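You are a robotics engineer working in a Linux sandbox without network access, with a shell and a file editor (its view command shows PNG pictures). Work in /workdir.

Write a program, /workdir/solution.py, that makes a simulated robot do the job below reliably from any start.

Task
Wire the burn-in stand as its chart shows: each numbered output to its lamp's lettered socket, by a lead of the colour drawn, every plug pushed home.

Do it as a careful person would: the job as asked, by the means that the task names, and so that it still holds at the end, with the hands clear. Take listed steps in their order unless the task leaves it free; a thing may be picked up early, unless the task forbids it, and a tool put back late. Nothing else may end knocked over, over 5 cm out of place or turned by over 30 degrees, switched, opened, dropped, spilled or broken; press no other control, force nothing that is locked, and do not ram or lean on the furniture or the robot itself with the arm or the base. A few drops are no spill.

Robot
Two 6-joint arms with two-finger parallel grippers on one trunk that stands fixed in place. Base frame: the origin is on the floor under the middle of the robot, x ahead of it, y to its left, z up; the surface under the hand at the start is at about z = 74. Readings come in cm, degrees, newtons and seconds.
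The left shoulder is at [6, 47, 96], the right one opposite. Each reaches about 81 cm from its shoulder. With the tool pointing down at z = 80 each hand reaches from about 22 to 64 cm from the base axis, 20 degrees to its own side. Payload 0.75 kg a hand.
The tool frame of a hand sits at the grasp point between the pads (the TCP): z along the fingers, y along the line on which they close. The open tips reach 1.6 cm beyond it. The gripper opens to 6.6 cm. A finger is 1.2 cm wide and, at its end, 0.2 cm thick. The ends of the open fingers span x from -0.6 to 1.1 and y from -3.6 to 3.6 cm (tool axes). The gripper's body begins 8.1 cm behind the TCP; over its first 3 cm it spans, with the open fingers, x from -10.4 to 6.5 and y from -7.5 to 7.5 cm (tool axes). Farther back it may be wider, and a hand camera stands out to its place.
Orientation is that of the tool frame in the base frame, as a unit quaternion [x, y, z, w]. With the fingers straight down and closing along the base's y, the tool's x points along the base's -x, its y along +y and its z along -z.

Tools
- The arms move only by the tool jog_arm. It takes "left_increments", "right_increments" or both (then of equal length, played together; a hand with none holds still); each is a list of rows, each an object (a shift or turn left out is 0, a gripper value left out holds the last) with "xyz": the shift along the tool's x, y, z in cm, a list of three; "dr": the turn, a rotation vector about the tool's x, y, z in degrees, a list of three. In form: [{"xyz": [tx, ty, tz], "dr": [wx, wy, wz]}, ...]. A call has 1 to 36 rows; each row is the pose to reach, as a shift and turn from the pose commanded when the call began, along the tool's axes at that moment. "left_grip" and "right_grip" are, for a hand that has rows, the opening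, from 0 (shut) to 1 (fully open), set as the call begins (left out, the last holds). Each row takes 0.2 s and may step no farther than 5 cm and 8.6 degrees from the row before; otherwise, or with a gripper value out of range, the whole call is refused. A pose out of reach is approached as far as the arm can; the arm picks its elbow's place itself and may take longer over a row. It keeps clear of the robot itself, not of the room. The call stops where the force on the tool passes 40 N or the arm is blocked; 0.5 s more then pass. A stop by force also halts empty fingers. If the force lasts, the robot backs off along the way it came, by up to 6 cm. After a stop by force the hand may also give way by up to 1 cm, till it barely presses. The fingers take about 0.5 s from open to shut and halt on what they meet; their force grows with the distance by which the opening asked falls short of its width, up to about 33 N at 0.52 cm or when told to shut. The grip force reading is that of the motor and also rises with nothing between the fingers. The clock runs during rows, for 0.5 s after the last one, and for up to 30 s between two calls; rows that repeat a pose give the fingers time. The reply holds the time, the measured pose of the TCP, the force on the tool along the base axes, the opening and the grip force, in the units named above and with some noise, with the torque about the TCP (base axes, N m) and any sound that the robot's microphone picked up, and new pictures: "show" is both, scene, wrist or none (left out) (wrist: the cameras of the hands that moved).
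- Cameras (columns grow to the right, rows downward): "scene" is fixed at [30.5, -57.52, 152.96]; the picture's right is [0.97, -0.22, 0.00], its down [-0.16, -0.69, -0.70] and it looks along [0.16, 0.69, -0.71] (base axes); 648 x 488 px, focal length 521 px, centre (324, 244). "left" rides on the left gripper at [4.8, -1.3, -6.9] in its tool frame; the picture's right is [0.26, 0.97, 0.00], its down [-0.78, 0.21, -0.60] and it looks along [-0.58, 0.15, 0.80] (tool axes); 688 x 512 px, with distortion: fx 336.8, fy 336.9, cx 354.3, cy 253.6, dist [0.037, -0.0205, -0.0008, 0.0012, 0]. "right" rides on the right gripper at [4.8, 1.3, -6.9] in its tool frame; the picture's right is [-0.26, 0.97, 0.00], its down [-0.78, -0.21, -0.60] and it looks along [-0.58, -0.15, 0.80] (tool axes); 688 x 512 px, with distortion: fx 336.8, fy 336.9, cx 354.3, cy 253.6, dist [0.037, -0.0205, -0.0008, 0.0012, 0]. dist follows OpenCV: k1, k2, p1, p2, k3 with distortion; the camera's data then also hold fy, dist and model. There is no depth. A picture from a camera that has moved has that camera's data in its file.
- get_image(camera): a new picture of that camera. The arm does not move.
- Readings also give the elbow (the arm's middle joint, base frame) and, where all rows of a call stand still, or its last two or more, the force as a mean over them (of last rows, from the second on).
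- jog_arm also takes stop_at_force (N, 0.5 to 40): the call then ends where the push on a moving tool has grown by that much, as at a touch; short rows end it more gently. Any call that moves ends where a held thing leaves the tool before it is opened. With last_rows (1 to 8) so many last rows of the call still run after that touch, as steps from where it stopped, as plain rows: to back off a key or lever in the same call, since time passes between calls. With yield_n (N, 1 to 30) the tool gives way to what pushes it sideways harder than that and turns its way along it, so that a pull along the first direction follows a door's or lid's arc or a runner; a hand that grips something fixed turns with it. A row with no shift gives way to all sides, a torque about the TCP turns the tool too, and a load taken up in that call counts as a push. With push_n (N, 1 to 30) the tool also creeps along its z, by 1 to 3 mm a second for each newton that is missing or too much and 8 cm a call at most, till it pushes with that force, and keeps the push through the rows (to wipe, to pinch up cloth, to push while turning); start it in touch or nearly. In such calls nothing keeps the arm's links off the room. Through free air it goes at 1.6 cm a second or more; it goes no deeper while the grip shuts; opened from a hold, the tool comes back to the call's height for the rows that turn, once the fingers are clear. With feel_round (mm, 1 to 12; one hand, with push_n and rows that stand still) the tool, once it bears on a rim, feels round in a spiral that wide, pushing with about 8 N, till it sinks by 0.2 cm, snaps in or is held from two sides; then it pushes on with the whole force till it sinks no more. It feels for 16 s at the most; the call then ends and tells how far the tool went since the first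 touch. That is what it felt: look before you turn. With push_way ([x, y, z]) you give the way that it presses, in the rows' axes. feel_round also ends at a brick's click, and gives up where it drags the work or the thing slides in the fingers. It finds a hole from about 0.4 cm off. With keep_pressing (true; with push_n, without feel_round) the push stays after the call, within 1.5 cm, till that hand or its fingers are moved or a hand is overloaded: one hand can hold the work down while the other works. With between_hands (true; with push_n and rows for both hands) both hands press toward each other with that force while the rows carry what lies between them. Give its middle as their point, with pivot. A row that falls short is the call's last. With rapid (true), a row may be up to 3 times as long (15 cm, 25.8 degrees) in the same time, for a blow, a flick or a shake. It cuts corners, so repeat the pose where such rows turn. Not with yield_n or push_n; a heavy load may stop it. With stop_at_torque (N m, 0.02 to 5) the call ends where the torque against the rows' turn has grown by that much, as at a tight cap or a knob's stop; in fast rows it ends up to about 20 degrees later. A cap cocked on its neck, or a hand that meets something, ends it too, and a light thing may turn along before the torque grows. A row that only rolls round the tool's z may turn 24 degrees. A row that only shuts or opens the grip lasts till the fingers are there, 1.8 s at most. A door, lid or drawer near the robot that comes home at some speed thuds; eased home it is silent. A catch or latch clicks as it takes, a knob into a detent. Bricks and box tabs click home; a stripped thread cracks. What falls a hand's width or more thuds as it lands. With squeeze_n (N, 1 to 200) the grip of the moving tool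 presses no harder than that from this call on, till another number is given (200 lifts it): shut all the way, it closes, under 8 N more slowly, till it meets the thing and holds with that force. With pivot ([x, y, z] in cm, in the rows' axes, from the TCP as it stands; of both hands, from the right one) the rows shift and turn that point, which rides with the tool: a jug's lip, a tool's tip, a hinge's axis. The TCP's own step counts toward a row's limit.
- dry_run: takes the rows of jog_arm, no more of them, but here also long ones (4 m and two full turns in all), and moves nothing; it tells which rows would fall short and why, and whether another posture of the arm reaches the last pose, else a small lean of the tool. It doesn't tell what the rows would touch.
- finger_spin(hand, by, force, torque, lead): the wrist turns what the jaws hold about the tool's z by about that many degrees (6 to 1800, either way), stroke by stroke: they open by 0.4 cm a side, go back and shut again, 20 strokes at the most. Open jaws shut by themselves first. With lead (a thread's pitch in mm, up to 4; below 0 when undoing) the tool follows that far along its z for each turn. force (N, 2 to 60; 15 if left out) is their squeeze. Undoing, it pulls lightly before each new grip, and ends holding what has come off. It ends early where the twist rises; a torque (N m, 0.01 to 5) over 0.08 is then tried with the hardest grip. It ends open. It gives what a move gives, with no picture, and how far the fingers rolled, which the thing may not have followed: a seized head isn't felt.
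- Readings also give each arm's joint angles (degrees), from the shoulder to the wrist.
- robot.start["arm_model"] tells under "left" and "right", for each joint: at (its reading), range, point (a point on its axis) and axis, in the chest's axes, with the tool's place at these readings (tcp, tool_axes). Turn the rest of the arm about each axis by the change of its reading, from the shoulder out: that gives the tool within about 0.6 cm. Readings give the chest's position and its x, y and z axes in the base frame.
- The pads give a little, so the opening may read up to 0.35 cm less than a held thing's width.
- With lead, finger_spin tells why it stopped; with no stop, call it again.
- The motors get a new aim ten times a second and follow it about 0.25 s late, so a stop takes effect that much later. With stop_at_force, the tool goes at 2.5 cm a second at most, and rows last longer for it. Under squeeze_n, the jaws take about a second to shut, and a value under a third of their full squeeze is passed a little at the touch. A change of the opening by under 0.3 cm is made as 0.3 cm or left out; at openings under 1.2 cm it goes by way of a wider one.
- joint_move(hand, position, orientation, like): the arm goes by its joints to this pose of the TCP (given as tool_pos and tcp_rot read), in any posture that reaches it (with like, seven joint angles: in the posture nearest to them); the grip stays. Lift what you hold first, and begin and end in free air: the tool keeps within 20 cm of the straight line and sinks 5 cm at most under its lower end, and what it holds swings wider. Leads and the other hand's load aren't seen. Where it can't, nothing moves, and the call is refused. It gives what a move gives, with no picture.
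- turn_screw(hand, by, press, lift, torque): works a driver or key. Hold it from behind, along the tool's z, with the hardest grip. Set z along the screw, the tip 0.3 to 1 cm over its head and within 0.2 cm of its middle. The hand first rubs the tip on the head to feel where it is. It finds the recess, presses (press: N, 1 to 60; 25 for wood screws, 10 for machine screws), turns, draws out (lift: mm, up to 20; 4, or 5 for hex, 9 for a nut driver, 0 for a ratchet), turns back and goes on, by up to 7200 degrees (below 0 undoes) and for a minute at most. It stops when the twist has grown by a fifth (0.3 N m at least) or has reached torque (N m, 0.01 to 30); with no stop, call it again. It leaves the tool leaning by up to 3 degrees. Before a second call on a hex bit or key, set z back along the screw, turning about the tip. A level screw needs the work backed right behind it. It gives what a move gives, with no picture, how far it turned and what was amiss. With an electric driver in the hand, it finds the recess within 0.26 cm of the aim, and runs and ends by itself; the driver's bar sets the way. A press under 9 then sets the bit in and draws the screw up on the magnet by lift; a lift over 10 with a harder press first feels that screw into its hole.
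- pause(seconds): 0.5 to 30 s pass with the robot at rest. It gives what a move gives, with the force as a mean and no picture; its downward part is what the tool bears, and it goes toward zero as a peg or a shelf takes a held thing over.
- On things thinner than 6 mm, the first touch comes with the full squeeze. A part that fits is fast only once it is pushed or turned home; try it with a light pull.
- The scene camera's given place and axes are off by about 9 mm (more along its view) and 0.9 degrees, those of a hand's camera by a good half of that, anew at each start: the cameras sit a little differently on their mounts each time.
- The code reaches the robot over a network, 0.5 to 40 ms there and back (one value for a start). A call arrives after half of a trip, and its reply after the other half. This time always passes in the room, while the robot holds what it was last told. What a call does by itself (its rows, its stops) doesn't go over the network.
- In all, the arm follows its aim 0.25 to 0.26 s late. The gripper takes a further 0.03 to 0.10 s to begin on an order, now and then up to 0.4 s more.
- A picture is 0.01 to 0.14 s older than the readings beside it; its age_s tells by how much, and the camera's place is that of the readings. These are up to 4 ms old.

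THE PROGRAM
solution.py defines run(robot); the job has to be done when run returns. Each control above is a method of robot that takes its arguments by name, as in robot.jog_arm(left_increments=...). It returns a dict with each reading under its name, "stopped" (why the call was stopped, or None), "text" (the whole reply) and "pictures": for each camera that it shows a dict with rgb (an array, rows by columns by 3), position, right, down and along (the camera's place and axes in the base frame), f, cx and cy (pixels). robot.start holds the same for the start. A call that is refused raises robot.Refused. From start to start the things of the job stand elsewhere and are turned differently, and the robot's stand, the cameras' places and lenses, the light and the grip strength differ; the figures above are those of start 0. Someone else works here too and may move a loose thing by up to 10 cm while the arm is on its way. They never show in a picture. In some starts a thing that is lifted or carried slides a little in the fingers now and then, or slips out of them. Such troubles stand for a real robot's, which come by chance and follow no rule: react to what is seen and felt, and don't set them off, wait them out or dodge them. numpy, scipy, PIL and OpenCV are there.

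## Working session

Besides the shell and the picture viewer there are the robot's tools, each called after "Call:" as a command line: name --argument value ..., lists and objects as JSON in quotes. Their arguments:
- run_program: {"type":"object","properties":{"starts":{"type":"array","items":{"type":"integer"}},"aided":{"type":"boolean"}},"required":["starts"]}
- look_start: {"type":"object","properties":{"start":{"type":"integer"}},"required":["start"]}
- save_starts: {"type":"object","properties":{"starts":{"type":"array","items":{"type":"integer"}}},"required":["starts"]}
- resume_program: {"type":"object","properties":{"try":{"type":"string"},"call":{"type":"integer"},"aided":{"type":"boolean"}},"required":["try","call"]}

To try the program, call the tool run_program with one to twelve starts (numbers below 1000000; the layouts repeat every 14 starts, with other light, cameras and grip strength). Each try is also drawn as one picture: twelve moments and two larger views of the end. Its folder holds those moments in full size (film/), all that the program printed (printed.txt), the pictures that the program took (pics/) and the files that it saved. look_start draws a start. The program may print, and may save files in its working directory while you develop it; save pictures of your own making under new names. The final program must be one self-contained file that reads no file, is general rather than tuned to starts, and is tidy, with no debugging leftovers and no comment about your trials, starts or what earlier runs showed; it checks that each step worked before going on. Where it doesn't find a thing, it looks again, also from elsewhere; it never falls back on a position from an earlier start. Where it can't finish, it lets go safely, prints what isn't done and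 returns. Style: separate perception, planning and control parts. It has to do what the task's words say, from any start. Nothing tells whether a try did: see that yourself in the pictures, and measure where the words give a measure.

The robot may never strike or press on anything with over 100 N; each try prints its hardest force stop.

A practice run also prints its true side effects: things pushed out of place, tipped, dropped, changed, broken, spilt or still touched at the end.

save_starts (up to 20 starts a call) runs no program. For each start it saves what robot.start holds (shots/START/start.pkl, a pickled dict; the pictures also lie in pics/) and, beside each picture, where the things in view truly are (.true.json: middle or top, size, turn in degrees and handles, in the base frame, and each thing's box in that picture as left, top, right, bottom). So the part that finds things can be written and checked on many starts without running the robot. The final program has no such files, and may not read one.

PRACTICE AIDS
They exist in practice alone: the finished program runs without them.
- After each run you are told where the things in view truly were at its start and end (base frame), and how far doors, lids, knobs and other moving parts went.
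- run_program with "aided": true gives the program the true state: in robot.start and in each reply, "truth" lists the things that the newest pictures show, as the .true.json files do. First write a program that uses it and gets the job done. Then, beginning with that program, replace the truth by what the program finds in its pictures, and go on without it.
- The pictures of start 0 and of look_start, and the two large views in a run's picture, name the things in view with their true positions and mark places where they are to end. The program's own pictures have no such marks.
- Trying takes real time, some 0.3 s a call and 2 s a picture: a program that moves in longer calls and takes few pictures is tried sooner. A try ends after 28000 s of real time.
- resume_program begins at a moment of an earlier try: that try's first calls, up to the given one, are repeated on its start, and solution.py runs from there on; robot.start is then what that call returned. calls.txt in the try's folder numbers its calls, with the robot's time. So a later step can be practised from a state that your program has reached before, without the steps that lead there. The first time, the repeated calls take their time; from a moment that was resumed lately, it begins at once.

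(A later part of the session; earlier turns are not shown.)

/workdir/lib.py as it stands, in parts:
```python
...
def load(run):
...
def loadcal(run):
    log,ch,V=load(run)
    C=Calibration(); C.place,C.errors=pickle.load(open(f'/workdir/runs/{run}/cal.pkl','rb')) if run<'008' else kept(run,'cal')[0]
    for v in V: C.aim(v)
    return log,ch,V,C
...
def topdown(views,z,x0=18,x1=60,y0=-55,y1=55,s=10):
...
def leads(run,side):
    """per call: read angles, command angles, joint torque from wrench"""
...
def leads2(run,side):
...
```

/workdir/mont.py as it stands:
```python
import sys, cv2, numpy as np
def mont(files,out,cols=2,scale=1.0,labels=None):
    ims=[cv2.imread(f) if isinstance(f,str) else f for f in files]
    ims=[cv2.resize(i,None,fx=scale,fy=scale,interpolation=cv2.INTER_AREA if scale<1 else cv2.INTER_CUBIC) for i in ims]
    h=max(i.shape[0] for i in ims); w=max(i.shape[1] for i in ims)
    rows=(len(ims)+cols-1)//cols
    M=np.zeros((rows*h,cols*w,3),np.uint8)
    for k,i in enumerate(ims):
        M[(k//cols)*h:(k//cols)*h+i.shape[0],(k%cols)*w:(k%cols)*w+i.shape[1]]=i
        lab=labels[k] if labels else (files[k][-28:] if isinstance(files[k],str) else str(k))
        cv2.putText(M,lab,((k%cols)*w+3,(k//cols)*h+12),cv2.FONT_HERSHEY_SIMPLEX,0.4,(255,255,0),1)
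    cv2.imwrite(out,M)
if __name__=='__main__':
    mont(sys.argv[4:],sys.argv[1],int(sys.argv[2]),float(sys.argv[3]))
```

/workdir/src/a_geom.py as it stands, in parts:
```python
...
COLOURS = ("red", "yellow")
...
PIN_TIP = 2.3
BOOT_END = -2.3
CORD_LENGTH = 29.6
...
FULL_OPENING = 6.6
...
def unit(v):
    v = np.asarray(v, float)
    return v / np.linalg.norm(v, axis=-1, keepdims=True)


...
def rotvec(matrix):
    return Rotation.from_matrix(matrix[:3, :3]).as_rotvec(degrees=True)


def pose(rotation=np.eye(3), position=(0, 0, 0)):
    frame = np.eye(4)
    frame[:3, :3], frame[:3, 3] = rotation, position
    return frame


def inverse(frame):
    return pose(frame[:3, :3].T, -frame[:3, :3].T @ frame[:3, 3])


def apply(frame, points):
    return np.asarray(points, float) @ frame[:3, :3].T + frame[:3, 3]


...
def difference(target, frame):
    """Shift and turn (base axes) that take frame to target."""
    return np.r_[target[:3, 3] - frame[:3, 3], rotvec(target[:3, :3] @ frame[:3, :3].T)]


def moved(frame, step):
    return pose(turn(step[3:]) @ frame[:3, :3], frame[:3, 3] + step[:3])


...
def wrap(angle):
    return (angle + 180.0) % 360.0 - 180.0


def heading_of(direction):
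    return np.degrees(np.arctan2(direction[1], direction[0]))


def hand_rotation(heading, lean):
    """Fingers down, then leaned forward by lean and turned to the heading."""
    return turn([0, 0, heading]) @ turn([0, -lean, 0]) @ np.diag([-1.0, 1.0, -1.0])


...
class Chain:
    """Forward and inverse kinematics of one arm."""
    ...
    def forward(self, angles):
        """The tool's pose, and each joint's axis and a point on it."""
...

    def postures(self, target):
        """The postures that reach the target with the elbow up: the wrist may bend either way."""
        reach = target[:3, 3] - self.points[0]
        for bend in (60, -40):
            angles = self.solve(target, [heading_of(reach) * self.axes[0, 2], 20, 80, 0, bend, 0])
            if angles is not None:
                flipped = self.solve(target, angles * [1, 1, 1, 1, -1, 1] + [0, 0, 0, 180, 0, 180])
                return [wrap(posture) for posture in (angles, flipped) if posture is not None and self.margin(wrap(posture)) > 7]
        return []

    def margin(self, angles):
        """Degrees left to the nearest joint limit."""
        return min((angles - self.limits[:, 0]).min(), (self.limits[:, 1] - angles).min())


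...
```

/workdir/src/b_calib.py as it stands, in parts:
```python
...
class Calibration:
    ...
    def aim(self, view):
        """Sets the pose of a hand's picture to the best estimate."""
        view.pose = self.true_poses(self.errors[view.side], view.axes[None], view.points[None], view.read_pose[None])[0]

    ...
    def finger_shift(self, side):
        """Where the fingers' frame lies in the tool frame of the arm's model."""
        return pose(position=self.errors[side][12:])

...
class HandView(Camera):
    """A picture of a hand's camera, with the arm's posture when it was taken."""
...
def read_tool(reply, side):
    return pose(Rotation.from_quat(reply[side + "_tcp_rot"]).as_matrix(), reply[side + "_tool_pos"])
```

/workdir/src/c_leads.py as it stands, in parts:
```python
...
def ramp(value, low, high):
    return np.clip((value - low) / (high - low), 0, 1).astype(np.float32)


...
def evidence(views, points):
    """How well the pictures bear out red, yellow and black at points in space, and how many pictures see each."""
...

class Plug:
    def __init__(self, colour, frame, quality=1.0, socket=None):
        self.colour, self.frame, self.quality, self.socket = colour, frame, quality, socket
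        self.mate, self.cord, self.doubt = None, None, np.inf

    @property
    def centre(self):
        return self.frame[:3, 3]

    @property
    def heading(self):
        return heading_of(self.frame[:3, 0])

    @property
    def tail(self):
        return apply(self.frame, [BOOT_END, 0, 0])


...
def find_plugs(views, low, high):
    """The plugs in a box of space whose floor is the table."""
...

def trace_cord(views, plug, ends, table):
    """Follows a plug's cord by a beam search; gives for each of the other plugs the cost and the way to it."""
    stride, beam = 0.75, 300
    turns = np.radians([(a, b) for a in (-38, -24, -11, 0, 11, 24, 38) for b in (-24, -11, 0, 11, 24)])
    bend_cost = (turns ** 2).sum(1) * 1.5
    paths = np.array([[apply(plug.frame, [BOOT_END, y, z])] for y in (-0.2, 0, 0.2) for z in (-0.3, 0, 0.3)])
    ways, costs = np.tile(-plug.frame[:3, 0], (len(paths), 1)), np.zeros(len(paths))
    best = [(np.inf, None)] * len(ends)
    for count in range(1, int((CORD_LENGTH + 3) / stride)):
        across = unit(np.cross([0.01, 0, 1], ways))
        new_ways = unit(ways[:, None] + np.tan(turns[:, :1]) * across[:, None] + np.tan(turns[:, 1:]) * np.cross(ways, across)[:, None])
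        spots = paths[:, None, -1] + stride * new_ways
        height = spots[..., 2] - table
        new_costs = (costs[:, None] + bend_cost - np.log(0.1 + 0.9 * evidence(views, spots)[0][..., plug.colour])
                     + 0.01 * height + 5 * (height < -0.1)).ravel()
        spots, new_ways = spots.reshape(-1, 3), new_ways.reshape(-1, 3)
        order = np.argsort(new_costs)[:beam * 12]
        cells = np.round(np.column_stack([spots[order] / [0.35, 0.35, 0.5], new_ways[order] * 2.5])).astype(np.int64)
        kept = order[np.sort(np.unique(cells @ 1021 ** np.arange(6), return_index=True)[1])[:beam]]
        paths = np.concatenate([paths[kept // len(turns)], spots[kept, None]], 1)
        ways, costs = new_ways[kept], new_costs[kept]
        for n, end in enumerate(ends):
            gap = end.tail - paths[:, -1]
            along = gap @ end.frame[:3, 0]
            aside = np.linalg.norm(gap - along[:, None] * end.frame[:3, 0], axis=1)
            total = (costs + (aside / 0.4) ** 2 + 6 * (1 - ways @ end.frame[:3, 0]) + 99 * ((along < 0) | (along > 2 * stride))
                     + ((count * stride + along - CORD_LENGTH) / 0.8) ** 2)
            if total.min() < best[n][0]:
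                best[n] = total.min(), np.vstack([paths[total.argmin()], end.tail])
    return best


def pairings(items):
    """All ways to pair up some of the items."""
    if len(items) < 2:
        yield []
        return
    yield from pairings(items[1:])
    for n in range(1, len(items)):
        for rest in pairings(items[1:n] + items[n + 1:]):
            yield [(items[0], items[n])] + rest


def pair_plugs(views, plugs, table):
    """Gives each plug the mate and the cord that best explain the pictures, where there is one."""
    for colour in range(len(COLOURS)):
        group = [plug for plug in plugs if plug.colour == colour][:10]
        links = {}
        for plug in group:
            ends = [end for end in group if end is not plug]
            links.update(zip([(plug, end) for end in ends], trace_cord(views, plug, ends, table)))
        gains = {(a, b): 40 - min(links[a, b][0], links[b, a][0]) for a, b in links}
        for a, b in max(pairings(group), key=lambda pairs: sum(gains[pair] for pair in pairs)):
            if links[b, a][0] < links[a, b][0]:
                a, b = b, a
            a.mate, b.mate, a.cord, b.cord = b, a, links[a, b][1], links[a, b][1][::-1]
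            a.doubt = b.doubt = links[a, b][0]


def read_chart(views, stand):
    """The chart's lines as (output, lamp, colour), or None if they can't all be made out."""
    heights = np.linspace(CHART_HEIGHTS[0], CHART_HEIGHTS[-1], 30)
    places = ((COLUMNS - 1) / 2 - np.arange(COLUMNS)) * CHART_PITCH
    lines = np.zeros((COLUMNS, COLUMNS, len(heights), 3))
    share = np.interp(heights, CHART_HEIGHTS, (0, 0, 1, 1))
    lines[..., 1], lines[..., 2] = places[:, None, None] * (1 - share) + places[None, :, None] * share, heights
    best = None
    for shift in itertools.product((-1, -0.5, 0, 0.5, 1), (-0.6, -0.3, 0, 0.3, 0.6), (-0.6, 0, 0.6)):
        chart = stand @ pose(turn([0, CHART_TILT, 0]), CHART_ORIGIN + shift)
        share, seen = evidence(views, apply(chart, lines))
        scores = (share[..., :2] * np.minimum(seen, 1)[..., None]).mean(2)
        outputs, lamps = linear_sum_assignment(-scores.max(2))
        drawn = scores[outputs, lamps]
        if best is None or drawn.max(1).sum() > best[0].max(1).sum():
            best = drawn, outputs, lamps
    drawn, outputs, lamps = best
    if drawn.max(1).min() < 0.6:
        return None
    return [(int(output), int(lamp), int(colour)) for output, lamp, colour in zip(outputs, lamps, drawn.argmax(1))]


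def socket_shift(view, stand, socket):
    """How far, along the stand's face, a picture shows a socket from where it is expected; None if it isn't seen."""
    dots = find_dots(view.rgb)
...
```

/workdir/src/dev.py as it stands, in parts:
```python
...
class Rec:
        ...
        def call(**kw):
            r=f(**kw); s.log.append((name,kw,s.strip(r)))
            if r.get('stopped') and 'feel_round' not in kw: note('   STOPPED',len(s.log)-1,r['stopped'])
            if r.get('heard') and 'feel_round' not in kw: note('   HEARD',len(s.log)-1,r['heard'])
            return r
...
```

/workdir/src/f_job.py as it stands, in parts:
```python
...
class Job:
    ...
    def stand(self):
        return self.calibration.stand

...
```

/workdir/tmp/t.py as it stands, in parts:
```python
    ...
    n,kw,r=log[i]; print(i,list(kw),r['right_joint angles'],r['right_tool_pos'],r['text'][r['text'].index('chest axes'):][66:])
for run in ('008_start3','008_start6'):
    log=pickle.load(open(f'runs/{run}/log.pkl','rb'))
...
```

View /workdir/tmp/m.png

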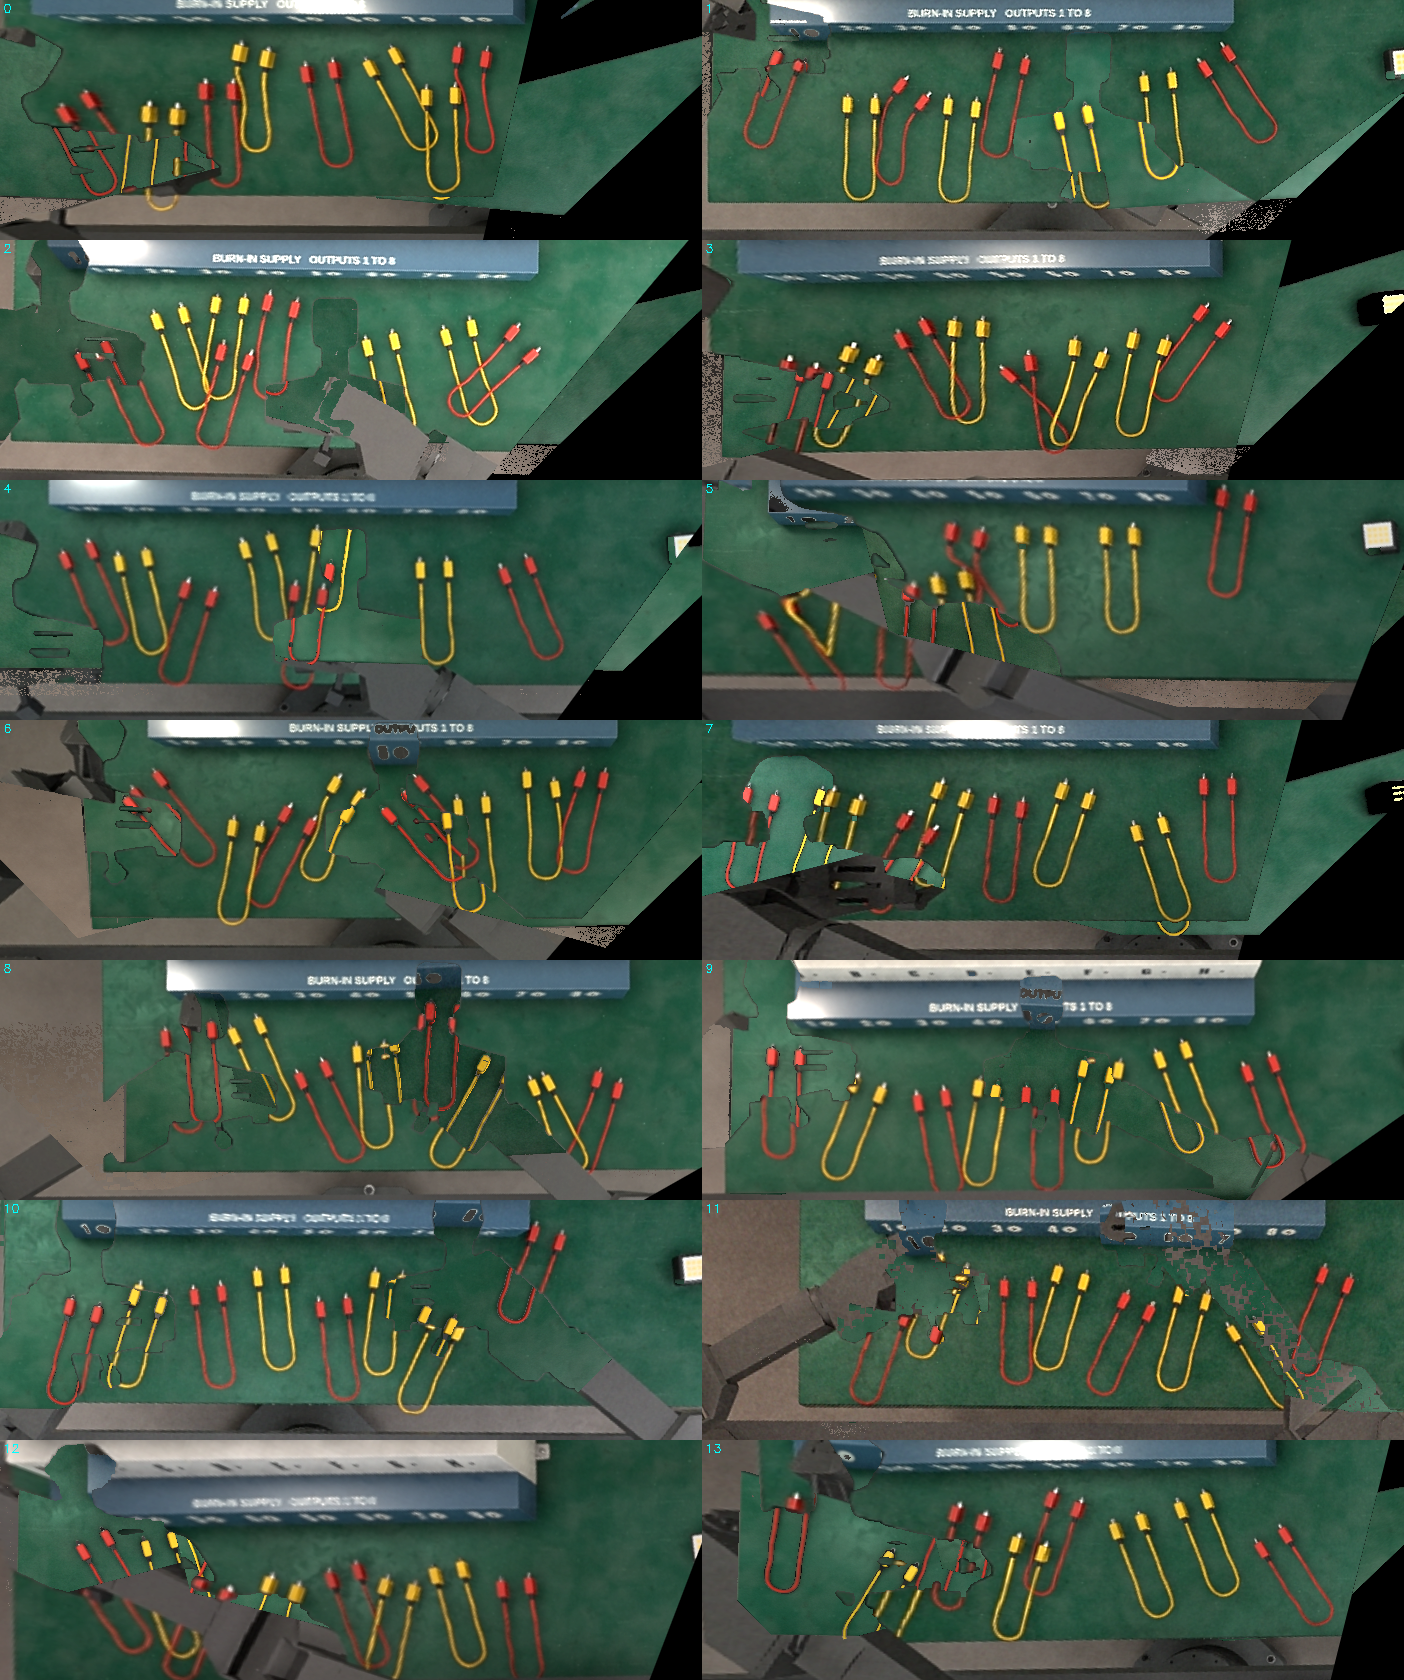

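```bash
cd /workdir && cat > tmp/a.py <<'E'
exec(open('lib.py').read())
log=pickle.load(open('runs/008_start2/log.pkl','rb'))
A=leads2('008_start2','right')
for i,qr,q,tau,r in A:
    if i>19 and (np.abs(q-qr).max()>2 or i>A[-1][0]-0) : print(i,qr,q-qr,r['right_tool_pos'],'L',r['left_tool_pos'],r['left_joint angles'],len(log[i][1]['right_increments']),r['time']-log[i-1][2]['time'])
bad=[i for i,qr,q,tau,r in A if np.abs(q-qr).max()>3][0]
print(log[bad][2]['text'])
E
python3 tmp/a.py | cut -c1-250 | head -50
```

```text
148 [49.79 26.04 74.87  5.6  89.97 49.52] [  3.89   7.19 -11.83 -12.8   -5.99   5.89] [33.08, -11.96, 95.14] L [42.5, 2.11, 92.04] [59.0, 62.6, 0.0, 16.5, -24.9, 104.3, 71.1] 8 1.0
149 [ 50.97   6.4  117.6  -29.51  65.8   98.1 ] [  2.04   9.24  -7.98 -16.9   -3.1   16.34] [33.17, -27.76, 90.65] L [42.4, 1.99, 92.81] [59.1, 63.1, 0.0, 13.9, -25.0, 105.7, 71.0] 15 12.899999999999977
150 [ 50.72  17.81 125.92 -36.5   48.34 110.82] [ -0.74  11.59 -14.15 -18.96   2.03  15.66] [32.36, -28.8, 80.75] L [42.39, 1.97, 92.81] [59.1, 63.1, 0.0, 13.8, -25.0, 105.7, 71.0] 9 2.3000000000000114
151 [ 50.75  17.83 125.95 -36.57  48.32 110.8 ] [ -0.77  11.58 -14.18 -18.89   2.05  15.67] [32.35, -28.8, 80.74] L [42.39, 1.97, 92.81] [59.1, 63.1, 0.0, 13.8, -25.0, 105.7, 71.0] 2 1.099999999999966
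152 [ 47.93  -6.48 124.72 -16.51  78.04  84.79] [  4.04   9.25  -5.11 -13.47  -9.89  15.8 ] [26.04, -33.1, 93.82] L [42.38, 1.95, 92.81] [59.1, 63.2, 0.0, 13.7, -25.0, 105.8, 71.0] 11 2.7000000000000455
153 [ -5.45  -0.77 116.79  -6.7  100.01  -5.5 ] [  7.44  -1.01  -0.63   3.39 -14.4    8.68] [26.51, -51.27, 96.88] L [42.38, 1.94, 92.8] [59.2, 63.2, 0.0, 13.7, -25.0, 105.8, 71.0] 16 3.7999999999999545
154 [  5.67  -6.07 117.63   1.32  80.43   5.71] [  8.6    0.24   0.    -3.08 -16.26  10.08] [32.34, -43.93, 95.9] L [42.39, 1.92, 92.8] [59.2, 63.2, 0.0, 13.6, -25.0, 105.8, 71.0] 10 2.5
155 [ 16.9   -1.57 115.32   5.93  99.96  15.39] [  7.5    2.53  -3.52  -2.6  -14.77   8.21] [26.03, -38.79, 97.53] L [42.39, 1.91, 92.79] [59.2, 63.3, 0.0, 13.6, -25.0, 105.8, 71.0] 8 2.2000000000000455
156 [ 27.49   2.13 110.09   2.23  79.07  25.52] [  6.8    3.71  -5.02  -9.21 -12.5   10.92] [33.1, -32.04, 94.83] L [42.38, 1.9, 92.78] [59.2, 63.3, 0.0, 13.6, -25.0, 105.8, 71.0] 9 2.2999999999999545
157 [ 35.86   9.2  102.75  15.39  98.11  33.4 ] [  5.28   5.05  -7.23  -7.57 -11.69   6.25] [26.25, -25.9, 96.81] L [42.38, 1.9, 92.77] [59.2, 63.3, 0.0, 13.6, -25.0, 105.8, 70.9] 8 2.2000000000000455
158 [43.5  14.39 93.12  4.31 81.93 41.91] [  4.76   5.88  -8.26 -12.14  -8.8    8.44] [32.97, -19.37, 94.9] L [42.37, 1.89, 92.76] [59.2, 63.3, 0.0, 13.5, -25.0, 105.8, 70.9] 10 2.5
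159 [ 48.89  23.76  81.18  21.4  100.51  47.99] [  3.63   7.45 -11.98 -11.07  -7.36   4.44] [25.79, -13.44, 96.59] L [42.37, 1.89, 92.75] [59.2, 63.4, 0.0, 13.5, -25.1, 105.8, 70.9] 8 2.1999999999999886
160 [50.86 25.83 75.32 17.08 99.78 49.9 ] [  6.68  16.11 -26.42 -25.23 -11.76   8.79] [27.34, -11.63, 96.79] L [42.37, 1.9, 92.77] [59.2, 63.4, 0.0, 13.5, -25.1, 105.8, 70.9] 10 1.6999999999999886
161 [ 61.54  -6.02 120.53  -5.3   52.54  49.09] [  3.25  23.64 -10.84 -57.06 -15.18  45.27] [23.77, -17.3, 94.61] L [42.35, 1.89, 92.74] [59.2, 63.4, 0.0, 13.5, -25.1, 105.8, 70.9] 20 7.800000000000011
162 [ 67.82   2.34 131.38 -10.2   32.59  60.4 ] [ -5.17  30.93 -23.47 -72.69  -1.43  56.43] [20.5, -16.5, 85.71] L [42.35, 1.88, 92.72] [59.2, 63.4, 0.0, 13.5, -25.1, 105.8, 70.9] 20 4.599999999999966
163 [ 62.82  12.14 131.74  -7.02  28.11  56.99] [ -6.3   27.93 -31.5  -66.83   1.29  50.66] [21.95, -18.47, 80.1] L [42.33, 1.89, 92.68] [59.3, 63.5, 0.0, 13.5, -25.1, 105.8, 70.9] 19 4.400000000000034
164 [ 62.63   7.79 132.63   1.06  35.9   50.71] [ -6.56  29.21 -28.04 -61.62  -7.85  43.8 ] [19.78, -19.94, 81.86] L [42.33, 1.89, 92.67] [59.3, 63.5, 0.0, 13.5, -25.1, 105.8, 70.9] 36 1.0
165 [ 62.72  10.84 131.73  -3.69  32.5   53.3 ] [ -7.26  29.45 -31.22 -62.58  -3.57  44.77] [21.04, -19.35, 80.63] L [42.33, 1.88, 92.67] [59.3, 63.5, 0.0, 13.4, -25.1, 105.8, 70.9] 7 2.0
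166 [ 62.19   6.5  132.24   2.61  38.7   49.  ] [ -6.73  33.78 -31.72 -68.89 -12.71  49.07] [19.5, -20.2, 82.63] L [42.33, 1.88, 92.66] [59.3, 63.5, 0.0, 13.4, -25.1, 105.8, 70.9] 9 0.8999999999999773
167 [ 62.05   6.31 132.3    2.78  39.13  48.68] [ -6.59  33.98 -31.78 -69.05 -13.14  49.39] [19.47, -20.34, 82.71] L [42.33, 1.88, 92.66] [59.3, 63.5, 0.0, 13.4, -25.1, 105.8, 70.9] 4 1.900000000000034
168 [ 61.92   6.31 132.36   2.92  39.09  48.71] [ -6.45  33.97 -31.85 -69.19 -13.1   49.36] [19.48, -20.38, 82.68] L [42.32, 1.88, 92.65] [59.3, 63.5, 0.0, 13.4, -25.1, 105.8, 70.9] 2 1.1999999999999886
169 [ 61.63   5.3  132.38   3.11  40.87  48.7 ] [  0.84 -10.11  -7.32  -3.56  14.15   5.5 ] [19.36, -20.77, 83.18] L [42.32, 1.88, 92.65] [59.3, 63.5, 0.0, 13.4, -25.1, 105.8, 70.9] 14 0.6999999999999886
170 [ 32.01  12.84 112.38   5.95  76.82  27.88] [-0.48 -8.33 -7.63 -0.2  11.5   3.53] [30.0, -29.63, 88.19] L [42.32, 1.88, 92.64] [59.3, 63.5, 0.0, 13.4, -25.1, 105.8, 70.9] 10 2.6000000000000227
171 [ 39.7   15.78 105.85  -5.29  60.46  41.63] [ 0.27 -7.83 -9.14 -1.14 11.59  2.25] [36.84, -23.48, 87.61] L [42.32, 1.88, 92.64] [59.3, 63.5, 0.0, 13.4, -25.1, 105.8, 70.9] 8 2.099999999999966
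172 [45.88 24.6  94.11 10.71 80.89 41.43] [-0.17 -5.92 -9.6  -0.89 10.83  4.64] [29.61, -17.4, 87.87] L [42.32, 1.88, 92.63] [59.3, 63.5, 0.0, 13.4, -25.1, 105.8, 70.9] 8 2.1999999999999886
173 [51.31 31.06 81.59 -5.53 70.6  53.07] [  0.01  -4.63 -11.21  -2.13  11.16   1.98] [36.91, -11.32, 87.21] L [42.32, 1.86, 92.62] [59.3, 63.5, 0.0, 13.4, -25.1, 105.8, 70.9] 8 1.900000000000034
174 [51.43 31.14 81.56 -5.59 70.34 53.19] [  3.49   9.29 -33.63  16.91  33.54   5.54] [36.9, -11.19, 87.15] L [42.32, 1.86, 92.62] [59.3, 63.5, 0.0, 13.4, -25.1, 105.8, 70.9] 8 0.8000000000000114
175 [  8.69 -22.43 137.49  -5.93  51.22   9.88] [ 14.81   0.66 -22.16   5.4   39.9   14.88] [31.96, -44.67, 93.97] L [42.31, 1.86, 92.61] [59.3, 63.5, 0.0, 13.4, -25.1, 105.8, 70.8] 16 3.7999999999999545
time: 417.6
left_tool_pos: [42.5, 2.11, 92.04]
left_tcp_rot: [-0.15, 0.965, 0.115, 0.179]
left_wrist_force: [0.6, -2.6, -0.6]
left_wrist_torque: [0.02, 0.01, -0.03]
left_width: 6.6
left_grip_force: 0.0
left_joint angles: [59.0, 62.6, 0.0, 16.5, -24.9, 104.3, 71.1]
left_elbow: [21.11, 21.79, 104.52]
right_tool_pos: [33.08, -11.96, 95.14]
right_tcp_rot: [0.003, 0.994, -0.041, -0.098]
right_wrist_force: [-3.5, -5.1, -1.1]
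right_wrist_torque: [0.06, 0.01, 0.06]
right_width: 6.6
right_grip_force: 0.0
right_joint angles: [49.8, 26.0, 0.0, 74.9, 5.6, 90.0, 49.5]
right_elbow: [18.0, -32.89, 120.31]
right hand out of reach, approached as far as the arm can: row 2 (row 2: the arm would meet the other arm; short by 0.3 cm and 1.0 degrees)
right joints allow a turn about the tool's z of: [120.0, -30.0]
chest position: [0.01, 0.01, 95.99]
chest axes: [[1.0, 0.0, 0.0], [0.0, 1.0, 0.0], [0.0, 0.0, 1.0]]
stops so far: 1, the hardest at 40 N
```

```bash
cd /workdir && mkdir -p old && cp -r src old/src_008 && cat > src/e_arm.py <<'E'


# ---------------------------------------------------------------- control

class Setback(Exception):
    """A step did not work out; the job looks again and goes on from what it sees."""


class Arm:
    """One arm, commanded by true poses: it makes up for joint offsets, friction and give."""

    # How far the command of a joint is ahead of its reading as it turns backward and forward.
    USUAL_LEADS = np.array([[-0.3, -1.6, -0.85, -0.4, -0.2, -0.3], [0.3, -0.4, 0.05, 0.3, 0.2, 0.3]])
    LEAD_RANGE = np.array([0.3, 0.8, 0.5, 0.6, 0.4, 0.5])
    # Newton metres for each degree that a joint gives.
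    STIFFNESS = np.array([1.6, 4.6, 4.0, 1.3, 3.0, 1.0])

    def __init__(self, robot, side, calibration):
        self.robot, self.side, self.calibration = robot, side, calibration
        chest = pose(position=np.round(robot.start["chest position"], 1))
        self.chain = Chain(robot.start["arm_model"][side], chest)
        self.leads = self.USUAL_LEADS.copy()
        self.take(robot.start)
        self.command = self.read_angles.copy()
        self.in_step = False

    def take(self, reply):
        """Reads the arm's state, refining the coarse joint readings by the finer pose reading."""
        self.reply = reply
        coarse = np.array(reply[self.side + "_joint angles"], float)[self.chain.used]
        tool, jacobian = self.chain.jacobian(coarse)
        weights = np.r_[[1 / 0.01] * 3, [1 / 0.05] * 3]
        system = np.vstack([jacobian * weights[:, None], np.eye(6) / 0.04])
        error = np.r_[difference(read_tool(reply, self.side), tool) * weights, np.zeros(6)]
        self.read_angles = coarse + np.linalg.lstsq(system, error, rcond=None)[0]

    @property
    def angles(self):
        return self.read_angles + self.calibration.offsets(self.side)

    @property
    def tool(self):
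        return self.tool_at(self.angles)

    @property
    def lead(self):
        return self.command - self.read_angles

    @property
    def opening(self):
        return self.reply[self.side + "_width"]

    @property
    def force(self):
        return np.array(self.reply.get(self.side + "_mean force", self.reply[self.side + "_wrist_force"]), float)

    def tool_at(self, angles):
        return self.chain.forward(angles)[0] @ self.calibration.finger_shift(self.side)

    def solve(self, tool, seed):
        return self.chain.solve(tool @ inverse(self.calibration.finger_shift(self.side)), seed)

    def posture(self, tool):
        return self.chain.posture(tool @ inverse(self.calibration.finger_shift(self.side)))

    def jump(self, posture):
        """Goes to a posture by the joints. The goal is absolute, so the robot's command is known afterwards."""
        command = posture - self.calibration.offsets(self.side) + self.USUAL_LEADS.mean(0)
        tool, like = self.chain.forward(command)[0], np.zeros(7)
        like[self.chain.used] = command
        try:
            self.take(self.robot.joint_move(hand=self.side, position=tool[:3, 3].tolist(), like=like.tolist(),
                                            orientation=Rotation.from_matrix(tool[:3, :3]).as_quat().tolist()))
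        except self.robot.Refused as refusal:
            raise Setback(f"a move was refused: {refusal}") from refusal
        self.command, self.in_step = command, True
        self.check()

    def send(self, commands, opening=None, **options):
        """Plays joint commands, given as the motors read them, as the rows of one call."""
        origin = inverse(self.chain.forward(self.command)[0])
        steps = [origin @ self.chain.forward(command)[0] for command in commands]
        options[self.side + "_increments"] = [{"xyz": step[:3, 3].tolist(), "dr": rotvec(step).tolist()} for step in steps]
        if opening is not None:
            options[self.side + "_grip"] = float(np.clip(opening / FULL_OPENING, 0, 1))
        try:
            self.take(self.robot.jog_arm(**options))
        except self.robot.Refused as refusal:
            raise Setback(f"a move was refused: {refusal}") from refusal
        self.command = np.array(commands[-1])
        self.check()

    def check(self):
        """Raises a setback if the arm is not following its command."""
        if self.reply["stopped"] or "out of reach" in self.reply["text"] or np.abs(self.lead).max() > 12:
            self.command, self.in_step = self.read_angles.copy(), False
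            raise Setback("the arm was stopped on its way")

    def play(self, commands, hold=1, **options):
        """Sends commands in calls and rows of lawful length."""
        rows, previous = [], self.command
        for command in list(commands) + [commands[-1]] * hold:
            step = difference(self.chain.forward(command)[0], self.chain.forward(previous)[0])
            count = int(max(np.linalg.norm(step[:3]) / 4.2, np.linalg.norm(step[3:]) / 7.5, np.abs(command - previous).max() / 10)) + 1
            rows += [previous + (command - previous) * (n + 1) / count for n in range(count)]
            previous = command
        for first in range(0, len(rows), 36):
            last = first + 36 >= len(rows)
            self.send(rows[first:first + 36], **{name: value for name, value in options.items() if last or name != "show"})

    def follow(self, path, free=True, **options):
        """Goes through postures, leading each joint in the way that it turns. A free move teaches the leads."""
        joints, offsets = np.arange(6), self.calibration.offsets(self.side)
        commands, previous, way = [], self.angles, np.zeros(6)
        for angles in path:
            turning = np.abs(angles - previous) > 0.04
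            way, previous = np.where(turning, np.sign(angles - previous), way), np.where(turning, angles, previous)
            rest = np.clip(self.lead, *self.leads)
            commands.append(angles - offsets + np.where(way == 0, rest, self.leads[(way > 0).astype(int), joints]))
        self.play(commands, **options)
        if free:
            for joint in np.flatnonzero(way):
                self.leads[int(way[joint] > 0), joint] = self.lead[joint]
            self.leads = np.sort(np.clip(self.leads, self.USUAL_LEADS - self.LEAD_RANGE, self.USUAL_LEADS + self.LEAD_RANGE), 0)

    def move(self, *targets, pace=2.5, **options):
        """Takes the tool straight from pose to pose, easing in at the end."""
        start, path = self.tool, [self.angles]
        for target in targets:
            step = difference(target, start)
            count = int(np.ceil(max(np.linalg.norm(step[:3]) / pace, np.linalg.norm(step[3:]) / (3 * pace), 1)))
            easing = [0.35, 0.1, 0] if target is targets[-1] else [0]
            for share in np.r_[np.arange(1, count), count - np.array(easing)] / count:
                path.append(self.solve(moved(start, step * share), path[-1]))
                if path[-1] is None:
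                    raise Setback("a pose is out of reach")
            start = target
        self.follow(path[1:], **options)

    def swing(self, goal, **options):
        """Goes to a posture through free air: the wrist's joints turn evenly while the fingertips go straight."""
        if not self.in_step or self.angles[4] < 3:
            self.jump(goal)
        start, origin = self.angles, self.tool[:3, 3]
        shift = self.tool_at(goal)[:3, 3] - origin
        count = int(max(np.linalg.norm(shift) / 3.5, np.abs(goal - start).max() / 8)) + 1
        path = []
        for share in np.r_[np.arange(1, count), count - np.array([0.35, 0.1])] / count:
            angles = start + share * (goal - start)
            for _ in range(4):
                tool, jacobian = self.chain.jacobian(angles)
                miss, lever = origin + share * shift - tool[:3, 3], jacobian[:3, :3]
                angles[:3] += np.linalg.solve(lever.T @ lever + 0.003 * np.eye(3), lever.T @ miss)
                angles[2] = max(angles[2], 20)
            path.append(angles)
        self.follow(path + [goal], **options)

    def press(self, tool, force, lead, rows=4, **options):
        """Aims at a pose and bears on it with a force, by bending each joint as far as that force needs."""
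        goal = self.solve(tool, self.angles)
        if goal is None:
            raise Setback("a pose is out of reach")
        torque = np.degrees(self.chain.jacobian(goal)[1][:3]).T @ force / 100
        command = goal - self.calibration.offsets(self.side) + lead + torque / self.STIFFNESS
        self.play([self.command + (command - self.command) * (n + 1) / rows for n in range(rows)], hold=2, **options)

    def relax(self):
        """Takes the command back to where the tool is, so that it presses on nothing."""
        self.press(self.tool, np.zeros(3), self.leads.mean(0), rows=2)

    def stay(self, rows=1, **options):
        self.send([self.command] * rows, **options)

    def view(self):
        """The newest picture of this hand's camera."""
        view = HandView(self.reply, self.side, self.chain)
        self.calibration.aim(view)
        return view
E
python3 - <<'E'
import re
p='/workdir/src/a_geom.py'; s=open(p).read()
a=s.index('    def postures(self, target):'); b=s.index('    def margin(')
s=s[:a]+'''    def posture(self, target):
        """The posture that reaches the target with the elbow up and the wrist bent forward, or None."""
        reach = target[:3, 3] - self.points[0]
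        for bend in (60, -40):
            angles = self.solve(target, [heading_of(reach) * self.axes[0, 2], 20, 80, 0, bend, 0])
            if angles is not None and wrap(angles[4]) < 0:
                angles = self.solve(target, angles * [1, 1, 1, 1, -1, 1] + [0, 0, 0, 180, 0, 180])
            if angles is not None and self.margin(wrap(angles)) > 7:
                return wrap(angles)
        return None

'''+s[b:]
open(p,'w').write(s)
E
```

```text
(no output)
```

```bash
cd /workdir && python3 - <<'E'
p='/workdir/src/e_arm.py'; s=open(p).read()
s=s.replace('''            self.jump(goal)
''','''            upright = self.posture(pose(hand_rotation(0, 5), self.tool[:3, 3]))
            self.jump(goal if upright is None else upright)
''')
open(p,'w').write(s)

p='/workdir/src/c_leads.py'; s=open(p).read()
s=s.replace('''class Plug:
''','''def clutter(views, points):
    """How surely a plug or a cord fills each point, from 0 to 1."""
    share, seen = evidence(views, points)
    return ramp(share[..., :2].max(-1), 0.68, 0.88) * (seen > 1.5)


class Plug:
''')
a=s.index('def trace_cord('); b=s.index('def pairings(')
s=s[:a]+'''def trace_cord(views, plug, ends, table):
    """Follows a plug's cord by a beam search; gives for each of the other plugs the cost and the way to it."""
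    stride, beam = 0.75, 250
    turns = np.radians([(a, b) for a in (-58, -38, -24, -11, 0, 11, 24, 38, 58) for b in (-28, -12, 0, 12, 28)]
                       + [(a, b) for a in (-30, 0, 30) for b in (-52, 52)])
    bend_cost = (turns ** 2).sum(1) * 1.5
    paths = np.array([[apply(plug.frame, [BOOT_END, y, z])] for y in (-0.2, 0, 0.2) for z in (-0.3, 0, 0.3)])
    ways, costs = np.tile(-plug.frame[:3, 0], (len(paths), 1)), np.zeros(len(paths))
    best = [(np.inf, None)] * len(ends)
    for count in range(1, int((CORD_LENGTH + 3) / stride)):
        across = unit(np.cross([0.01, 0, 1], ways))
        new_ways = unit(ways[:, None] + np.tan(turns[:, :1]) * across[:, None] + np.tan(turns[:, 1:]) * np.cross(ways, across)[:, None])
        spots = paths[:, None, -1] + stride * new_ways
        height = spots[..., 2] - table
        new_costs = (costs[:, None] + bend_cost - np.log(0.1 + 0.9 * evidence(views, spots)[0][..., plug.colour])
                     + 0.01 * height + 5 * (height < -0.1)).ravel()
        spots, new_ways = spots.reshape(-1, 3), new_ways.reshape(-1, 3)
        order = np.argsort(new_costs)[:beam * 12]
        cells = np.round(np.column_stack([spots[order] / [0.35, 0.35, 0.5], new_ways[order] * 2.5])).astype(np.int64)
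        kept = order[np.sort(np.unique(cells @ 1021 ** np.arange(6), return_index=True)[1])[:beam]]
        paths = np.concatenate([paths[kept // len(turns)], spots[kept, None]], 1)
        ways, costs = new_ways[kept], new_costs[kept]
        for n, end in enumerate(ends):
            gap = end.tail - paths[:, -1]
            along = gap @ end.frame[:3, 0]
            aside = np.linalg.norm(gap - along[:, None] * end.frame[:3, 0], axis=1)
            total = (costs + (aside / 0.45) ** 2 + 4 * (1 - ways @ end.frame[:3, 0]) + 99 * ((along < 0) | (along > 2 * stride))
                     + ((count * stride + along - CORD_LENGTH) / 0.8) ** 2)
            if total.min() < best[n][0]:
                best[n] = total.min(), np.vstack([paths[total.argmin()], end.tail])
    return best


'''+s[b:]
a=s.index('def pair_plugs('); b=s.index('def read_chart(')
s=s[:a]+'''def pair_plugs(views, plugs, table):
    """Gives each plug the mate and the cord that best explain the pictures, where there is one."""
    for colour in range(len(COLOURS)):
        group = [plug for plug in plugs if plug.colour == colour][:10]
        links = {pair: (np.inf, None) for pair in itertools.permutations(group, 2)}
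        for plug in group:
            ends = [end for end in group if end is not plug]
            if all(links[end, plug][0] > 10 for end in ends):
                links.update(zip([(plug, end) for end in ends], trace_cord(views, plug, ends, table)))
        gains = {(a, b): 40 - min(links[a, b][0], links[b, a][0]) for a, b in links}
        for a, b in max(pairings(group), key=lambda pairs: sum(gains[pair] for pair in pairs)):
            if links[b, a][0] < links[a, b][0]:
                a, b = b, a
            cord = centred_cord(views, colour, links[a, b][1])
            a.mate, b.mate, a.cord, b.cord = b, a, cord, cord[::-1]
            a.doubt = b.doubt = links[a, b][0]


def centred_cord(views, colour, cord):
    """A traced cord, with each point moved to the middle of what the pictures show there."""
    ways = unit(np.gradient(cord, axis=0))
    across = unit(np.cross([0.01, 0, 1], ways))
    steps = np.mgrid[-0.4:0.41:0.1, -0.7:0.71:0.1].reshape(2, -1).T
    offsets = steps[:, :1] * across[:, None] + steps[:, 1:] * np.cross(ways, across)[:, None]
    weights = evidence(views, cord[:, None] + offsets)[0][..., colour] ** 8 + 1e-9
    centres = cord + (weights[..., None] * offsets).sum(1) / weights.sum(1, keepdims=True)
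    return ndimage.gaussian_filter1d(centres, 0.8, axis=0, mode="nearest")


def lead_line(plug):
    """Points along a whole lead, from this plug's pin to its mate's."""
    return np.vstack([apply(plug.frame, [[PIN_TIP, 0, 0], [0, 0, 0]]), plug.cord, apply(plug.mate.frame, [[0, 0, 0], [PIN_TIP, 0, 0]])])


def crossings(plug, other):
    """At each place where two leads cross: by how much the other one lies higher."""
    first, second = lead_line(plug), lead_line(other)
    a, b = np.diff(first, axis=0)[:, None], np.diff(second, axis=0)[None]
    gap = second[None, :-1] - first[:-1, None]

    def cross(u, v):
        return u[..., 0] * v[..., 1] - u[..., 1] * v[..., 0]

    shares = np.array([cross(gap, b), cross(gap, a)]) / (cross(a, b) + 1e-9)
    return [second[max(j - 3, 0):j + 5, 2].mean() - first[max(i - 3, 0):i + 5, 2].mean()
            for i, j in np.argwhere(((shares >= 0) & (shares < 1)).all(0))]


def is_left_end(plug):
    """Whether the cord, followed from this plug, turns so that the mate belongs on its right."""
    ways = np.diff(lead_line(plug)[::2], axis=0)
    headings = np.r_[plug.heading + 180, heading_of(ways.T), plug.mate.heading]
    return wrap(np.diff(headings)).sum() + plug.heading - plug.mate.heading > 0


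'''+s[b:]
open(p,'w').write(s)
E
cat > tmp/a.py <<'E'
exec(open('lib.py').read())
ims=[]
for run,k in (('008_start2',0),('008_start3',0),('008_start6',3),('008_start6',2),('009_start6',2),('009_start3',2)):
    log,ch,V,C=loadcal(run)
    call,n,_=kept(run,'survey')[k]; S=[v for v in V if v.call<call][-n:]
    t=time.time(); P=find_plugs(S,[17,-50,C.table],[C.stand[0,3]+6,55]); t1=time.time(); pair_plugs(S,P,C.table); t2=time.time()
    print(run,k,len(S),len(P),'%.1f %.1f'%(t1-t,t2-t1),[round(p.doubt) for p in P if p.mate is not None])
    im,px,G=topdown(S,74.4,x0=18,x1=54,y0=-25,y1=50,s=10)
    L=[p for p in P if p.mate is not None and is_left_end(p)]
    for i,p in enumerate(L):
        cv2.putText(im,'L%d'%i,px(apply(p.frame,[3.5,1,0])),0,0.45,(255,255,255))
        for q in p.cord[::2]: cv2.circle(im,px(q),1,(255,0,0) if q[2]<C.table+0.45 else (255,255,255),-1)
        for j,o in enumerate(L[:i]):
            c=crossings(p,o)
            if c: print('   ',i,j,np.array(c), 'top',j if np.mean(c)>0 else i)
    print('   z',[round(np.median(p.cord[:,2])-C.table,2) for p in L])
    ims.append(im)
mont(ims,'tmp/m.png',2,1.0,None)
E
python3 tmp/a.py
```

```text
008_start2 0 6 11 3.0 1.6 [4, 4, 4, 4, 4, 4, 4, 4, 4, 4]
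    3 0 [-0.19  0.08] top 3
    3 1 [0.76] top 1
   z [np.float64(0.3), np.float64(0.55), np.float64(0.31), np.float64(0.26), np.float64(0.39)]
008_start3 0 6 8 2.1 1.0 [6, 6, 4, 4, 4, 4, 4, 4]
    3 0 [0.33 0.41] top 0
   z [np.float64(0.33), np.float64(0.15), np.float64(0.25), np.float64(0.24)]
008_start6 3 8 14 3.9 2.9 [5, 4, 36, 4, 4, 4, 4, 5, 4, 5, 5, 36]
    3 2 [3.57] top 2
    4 0 [-0.54  0.44] top 4
    5 3 [0.98 0.19 0.71 1.09] top 3
   z [np.float64(0.17), np.float64(0.29), np.float64(4.69), np.float64(1.16), np.float64(0.28), np.float64(0.34)]
008_start6 2 7 14 3.7 3.1 [7, 4, 4, 4, 4, 5, 5, 7, 7, 24, 7, 24]
    1 0 [-0.38 -0.37] top 1
    4 3 [ 0.24 -1.55] top 4
   z [np.float64(0.28), np.float64(0.5), np.float64(0.29), np.float64(0.56), np.float64(0.88), np.float64(4.06)]
009_start6 2 6 8 2.2 1.4 [3, 3, 4, 5, 5, 4, 5, 5]
    1 0 [0.63] top 0
    3 1 [0.69 0.38 0.79 0.78] top 1
   z [np.float64(0.43), np.float64(1.05), np.float64(0.18), np.float64(0.18)]
009_start3 2 6 10 2.3 1.6 [7, 7, 4, 4, 6, 4, 6, 4]
    1 0 [-0.16  0.32] top 0
    3 2 [ 0.23  0.01 -0.05  0.63] top 2
   z [np.float64(0.38), np.float64(0.31), np.float64(0.54), np.float64(0.6)]
```

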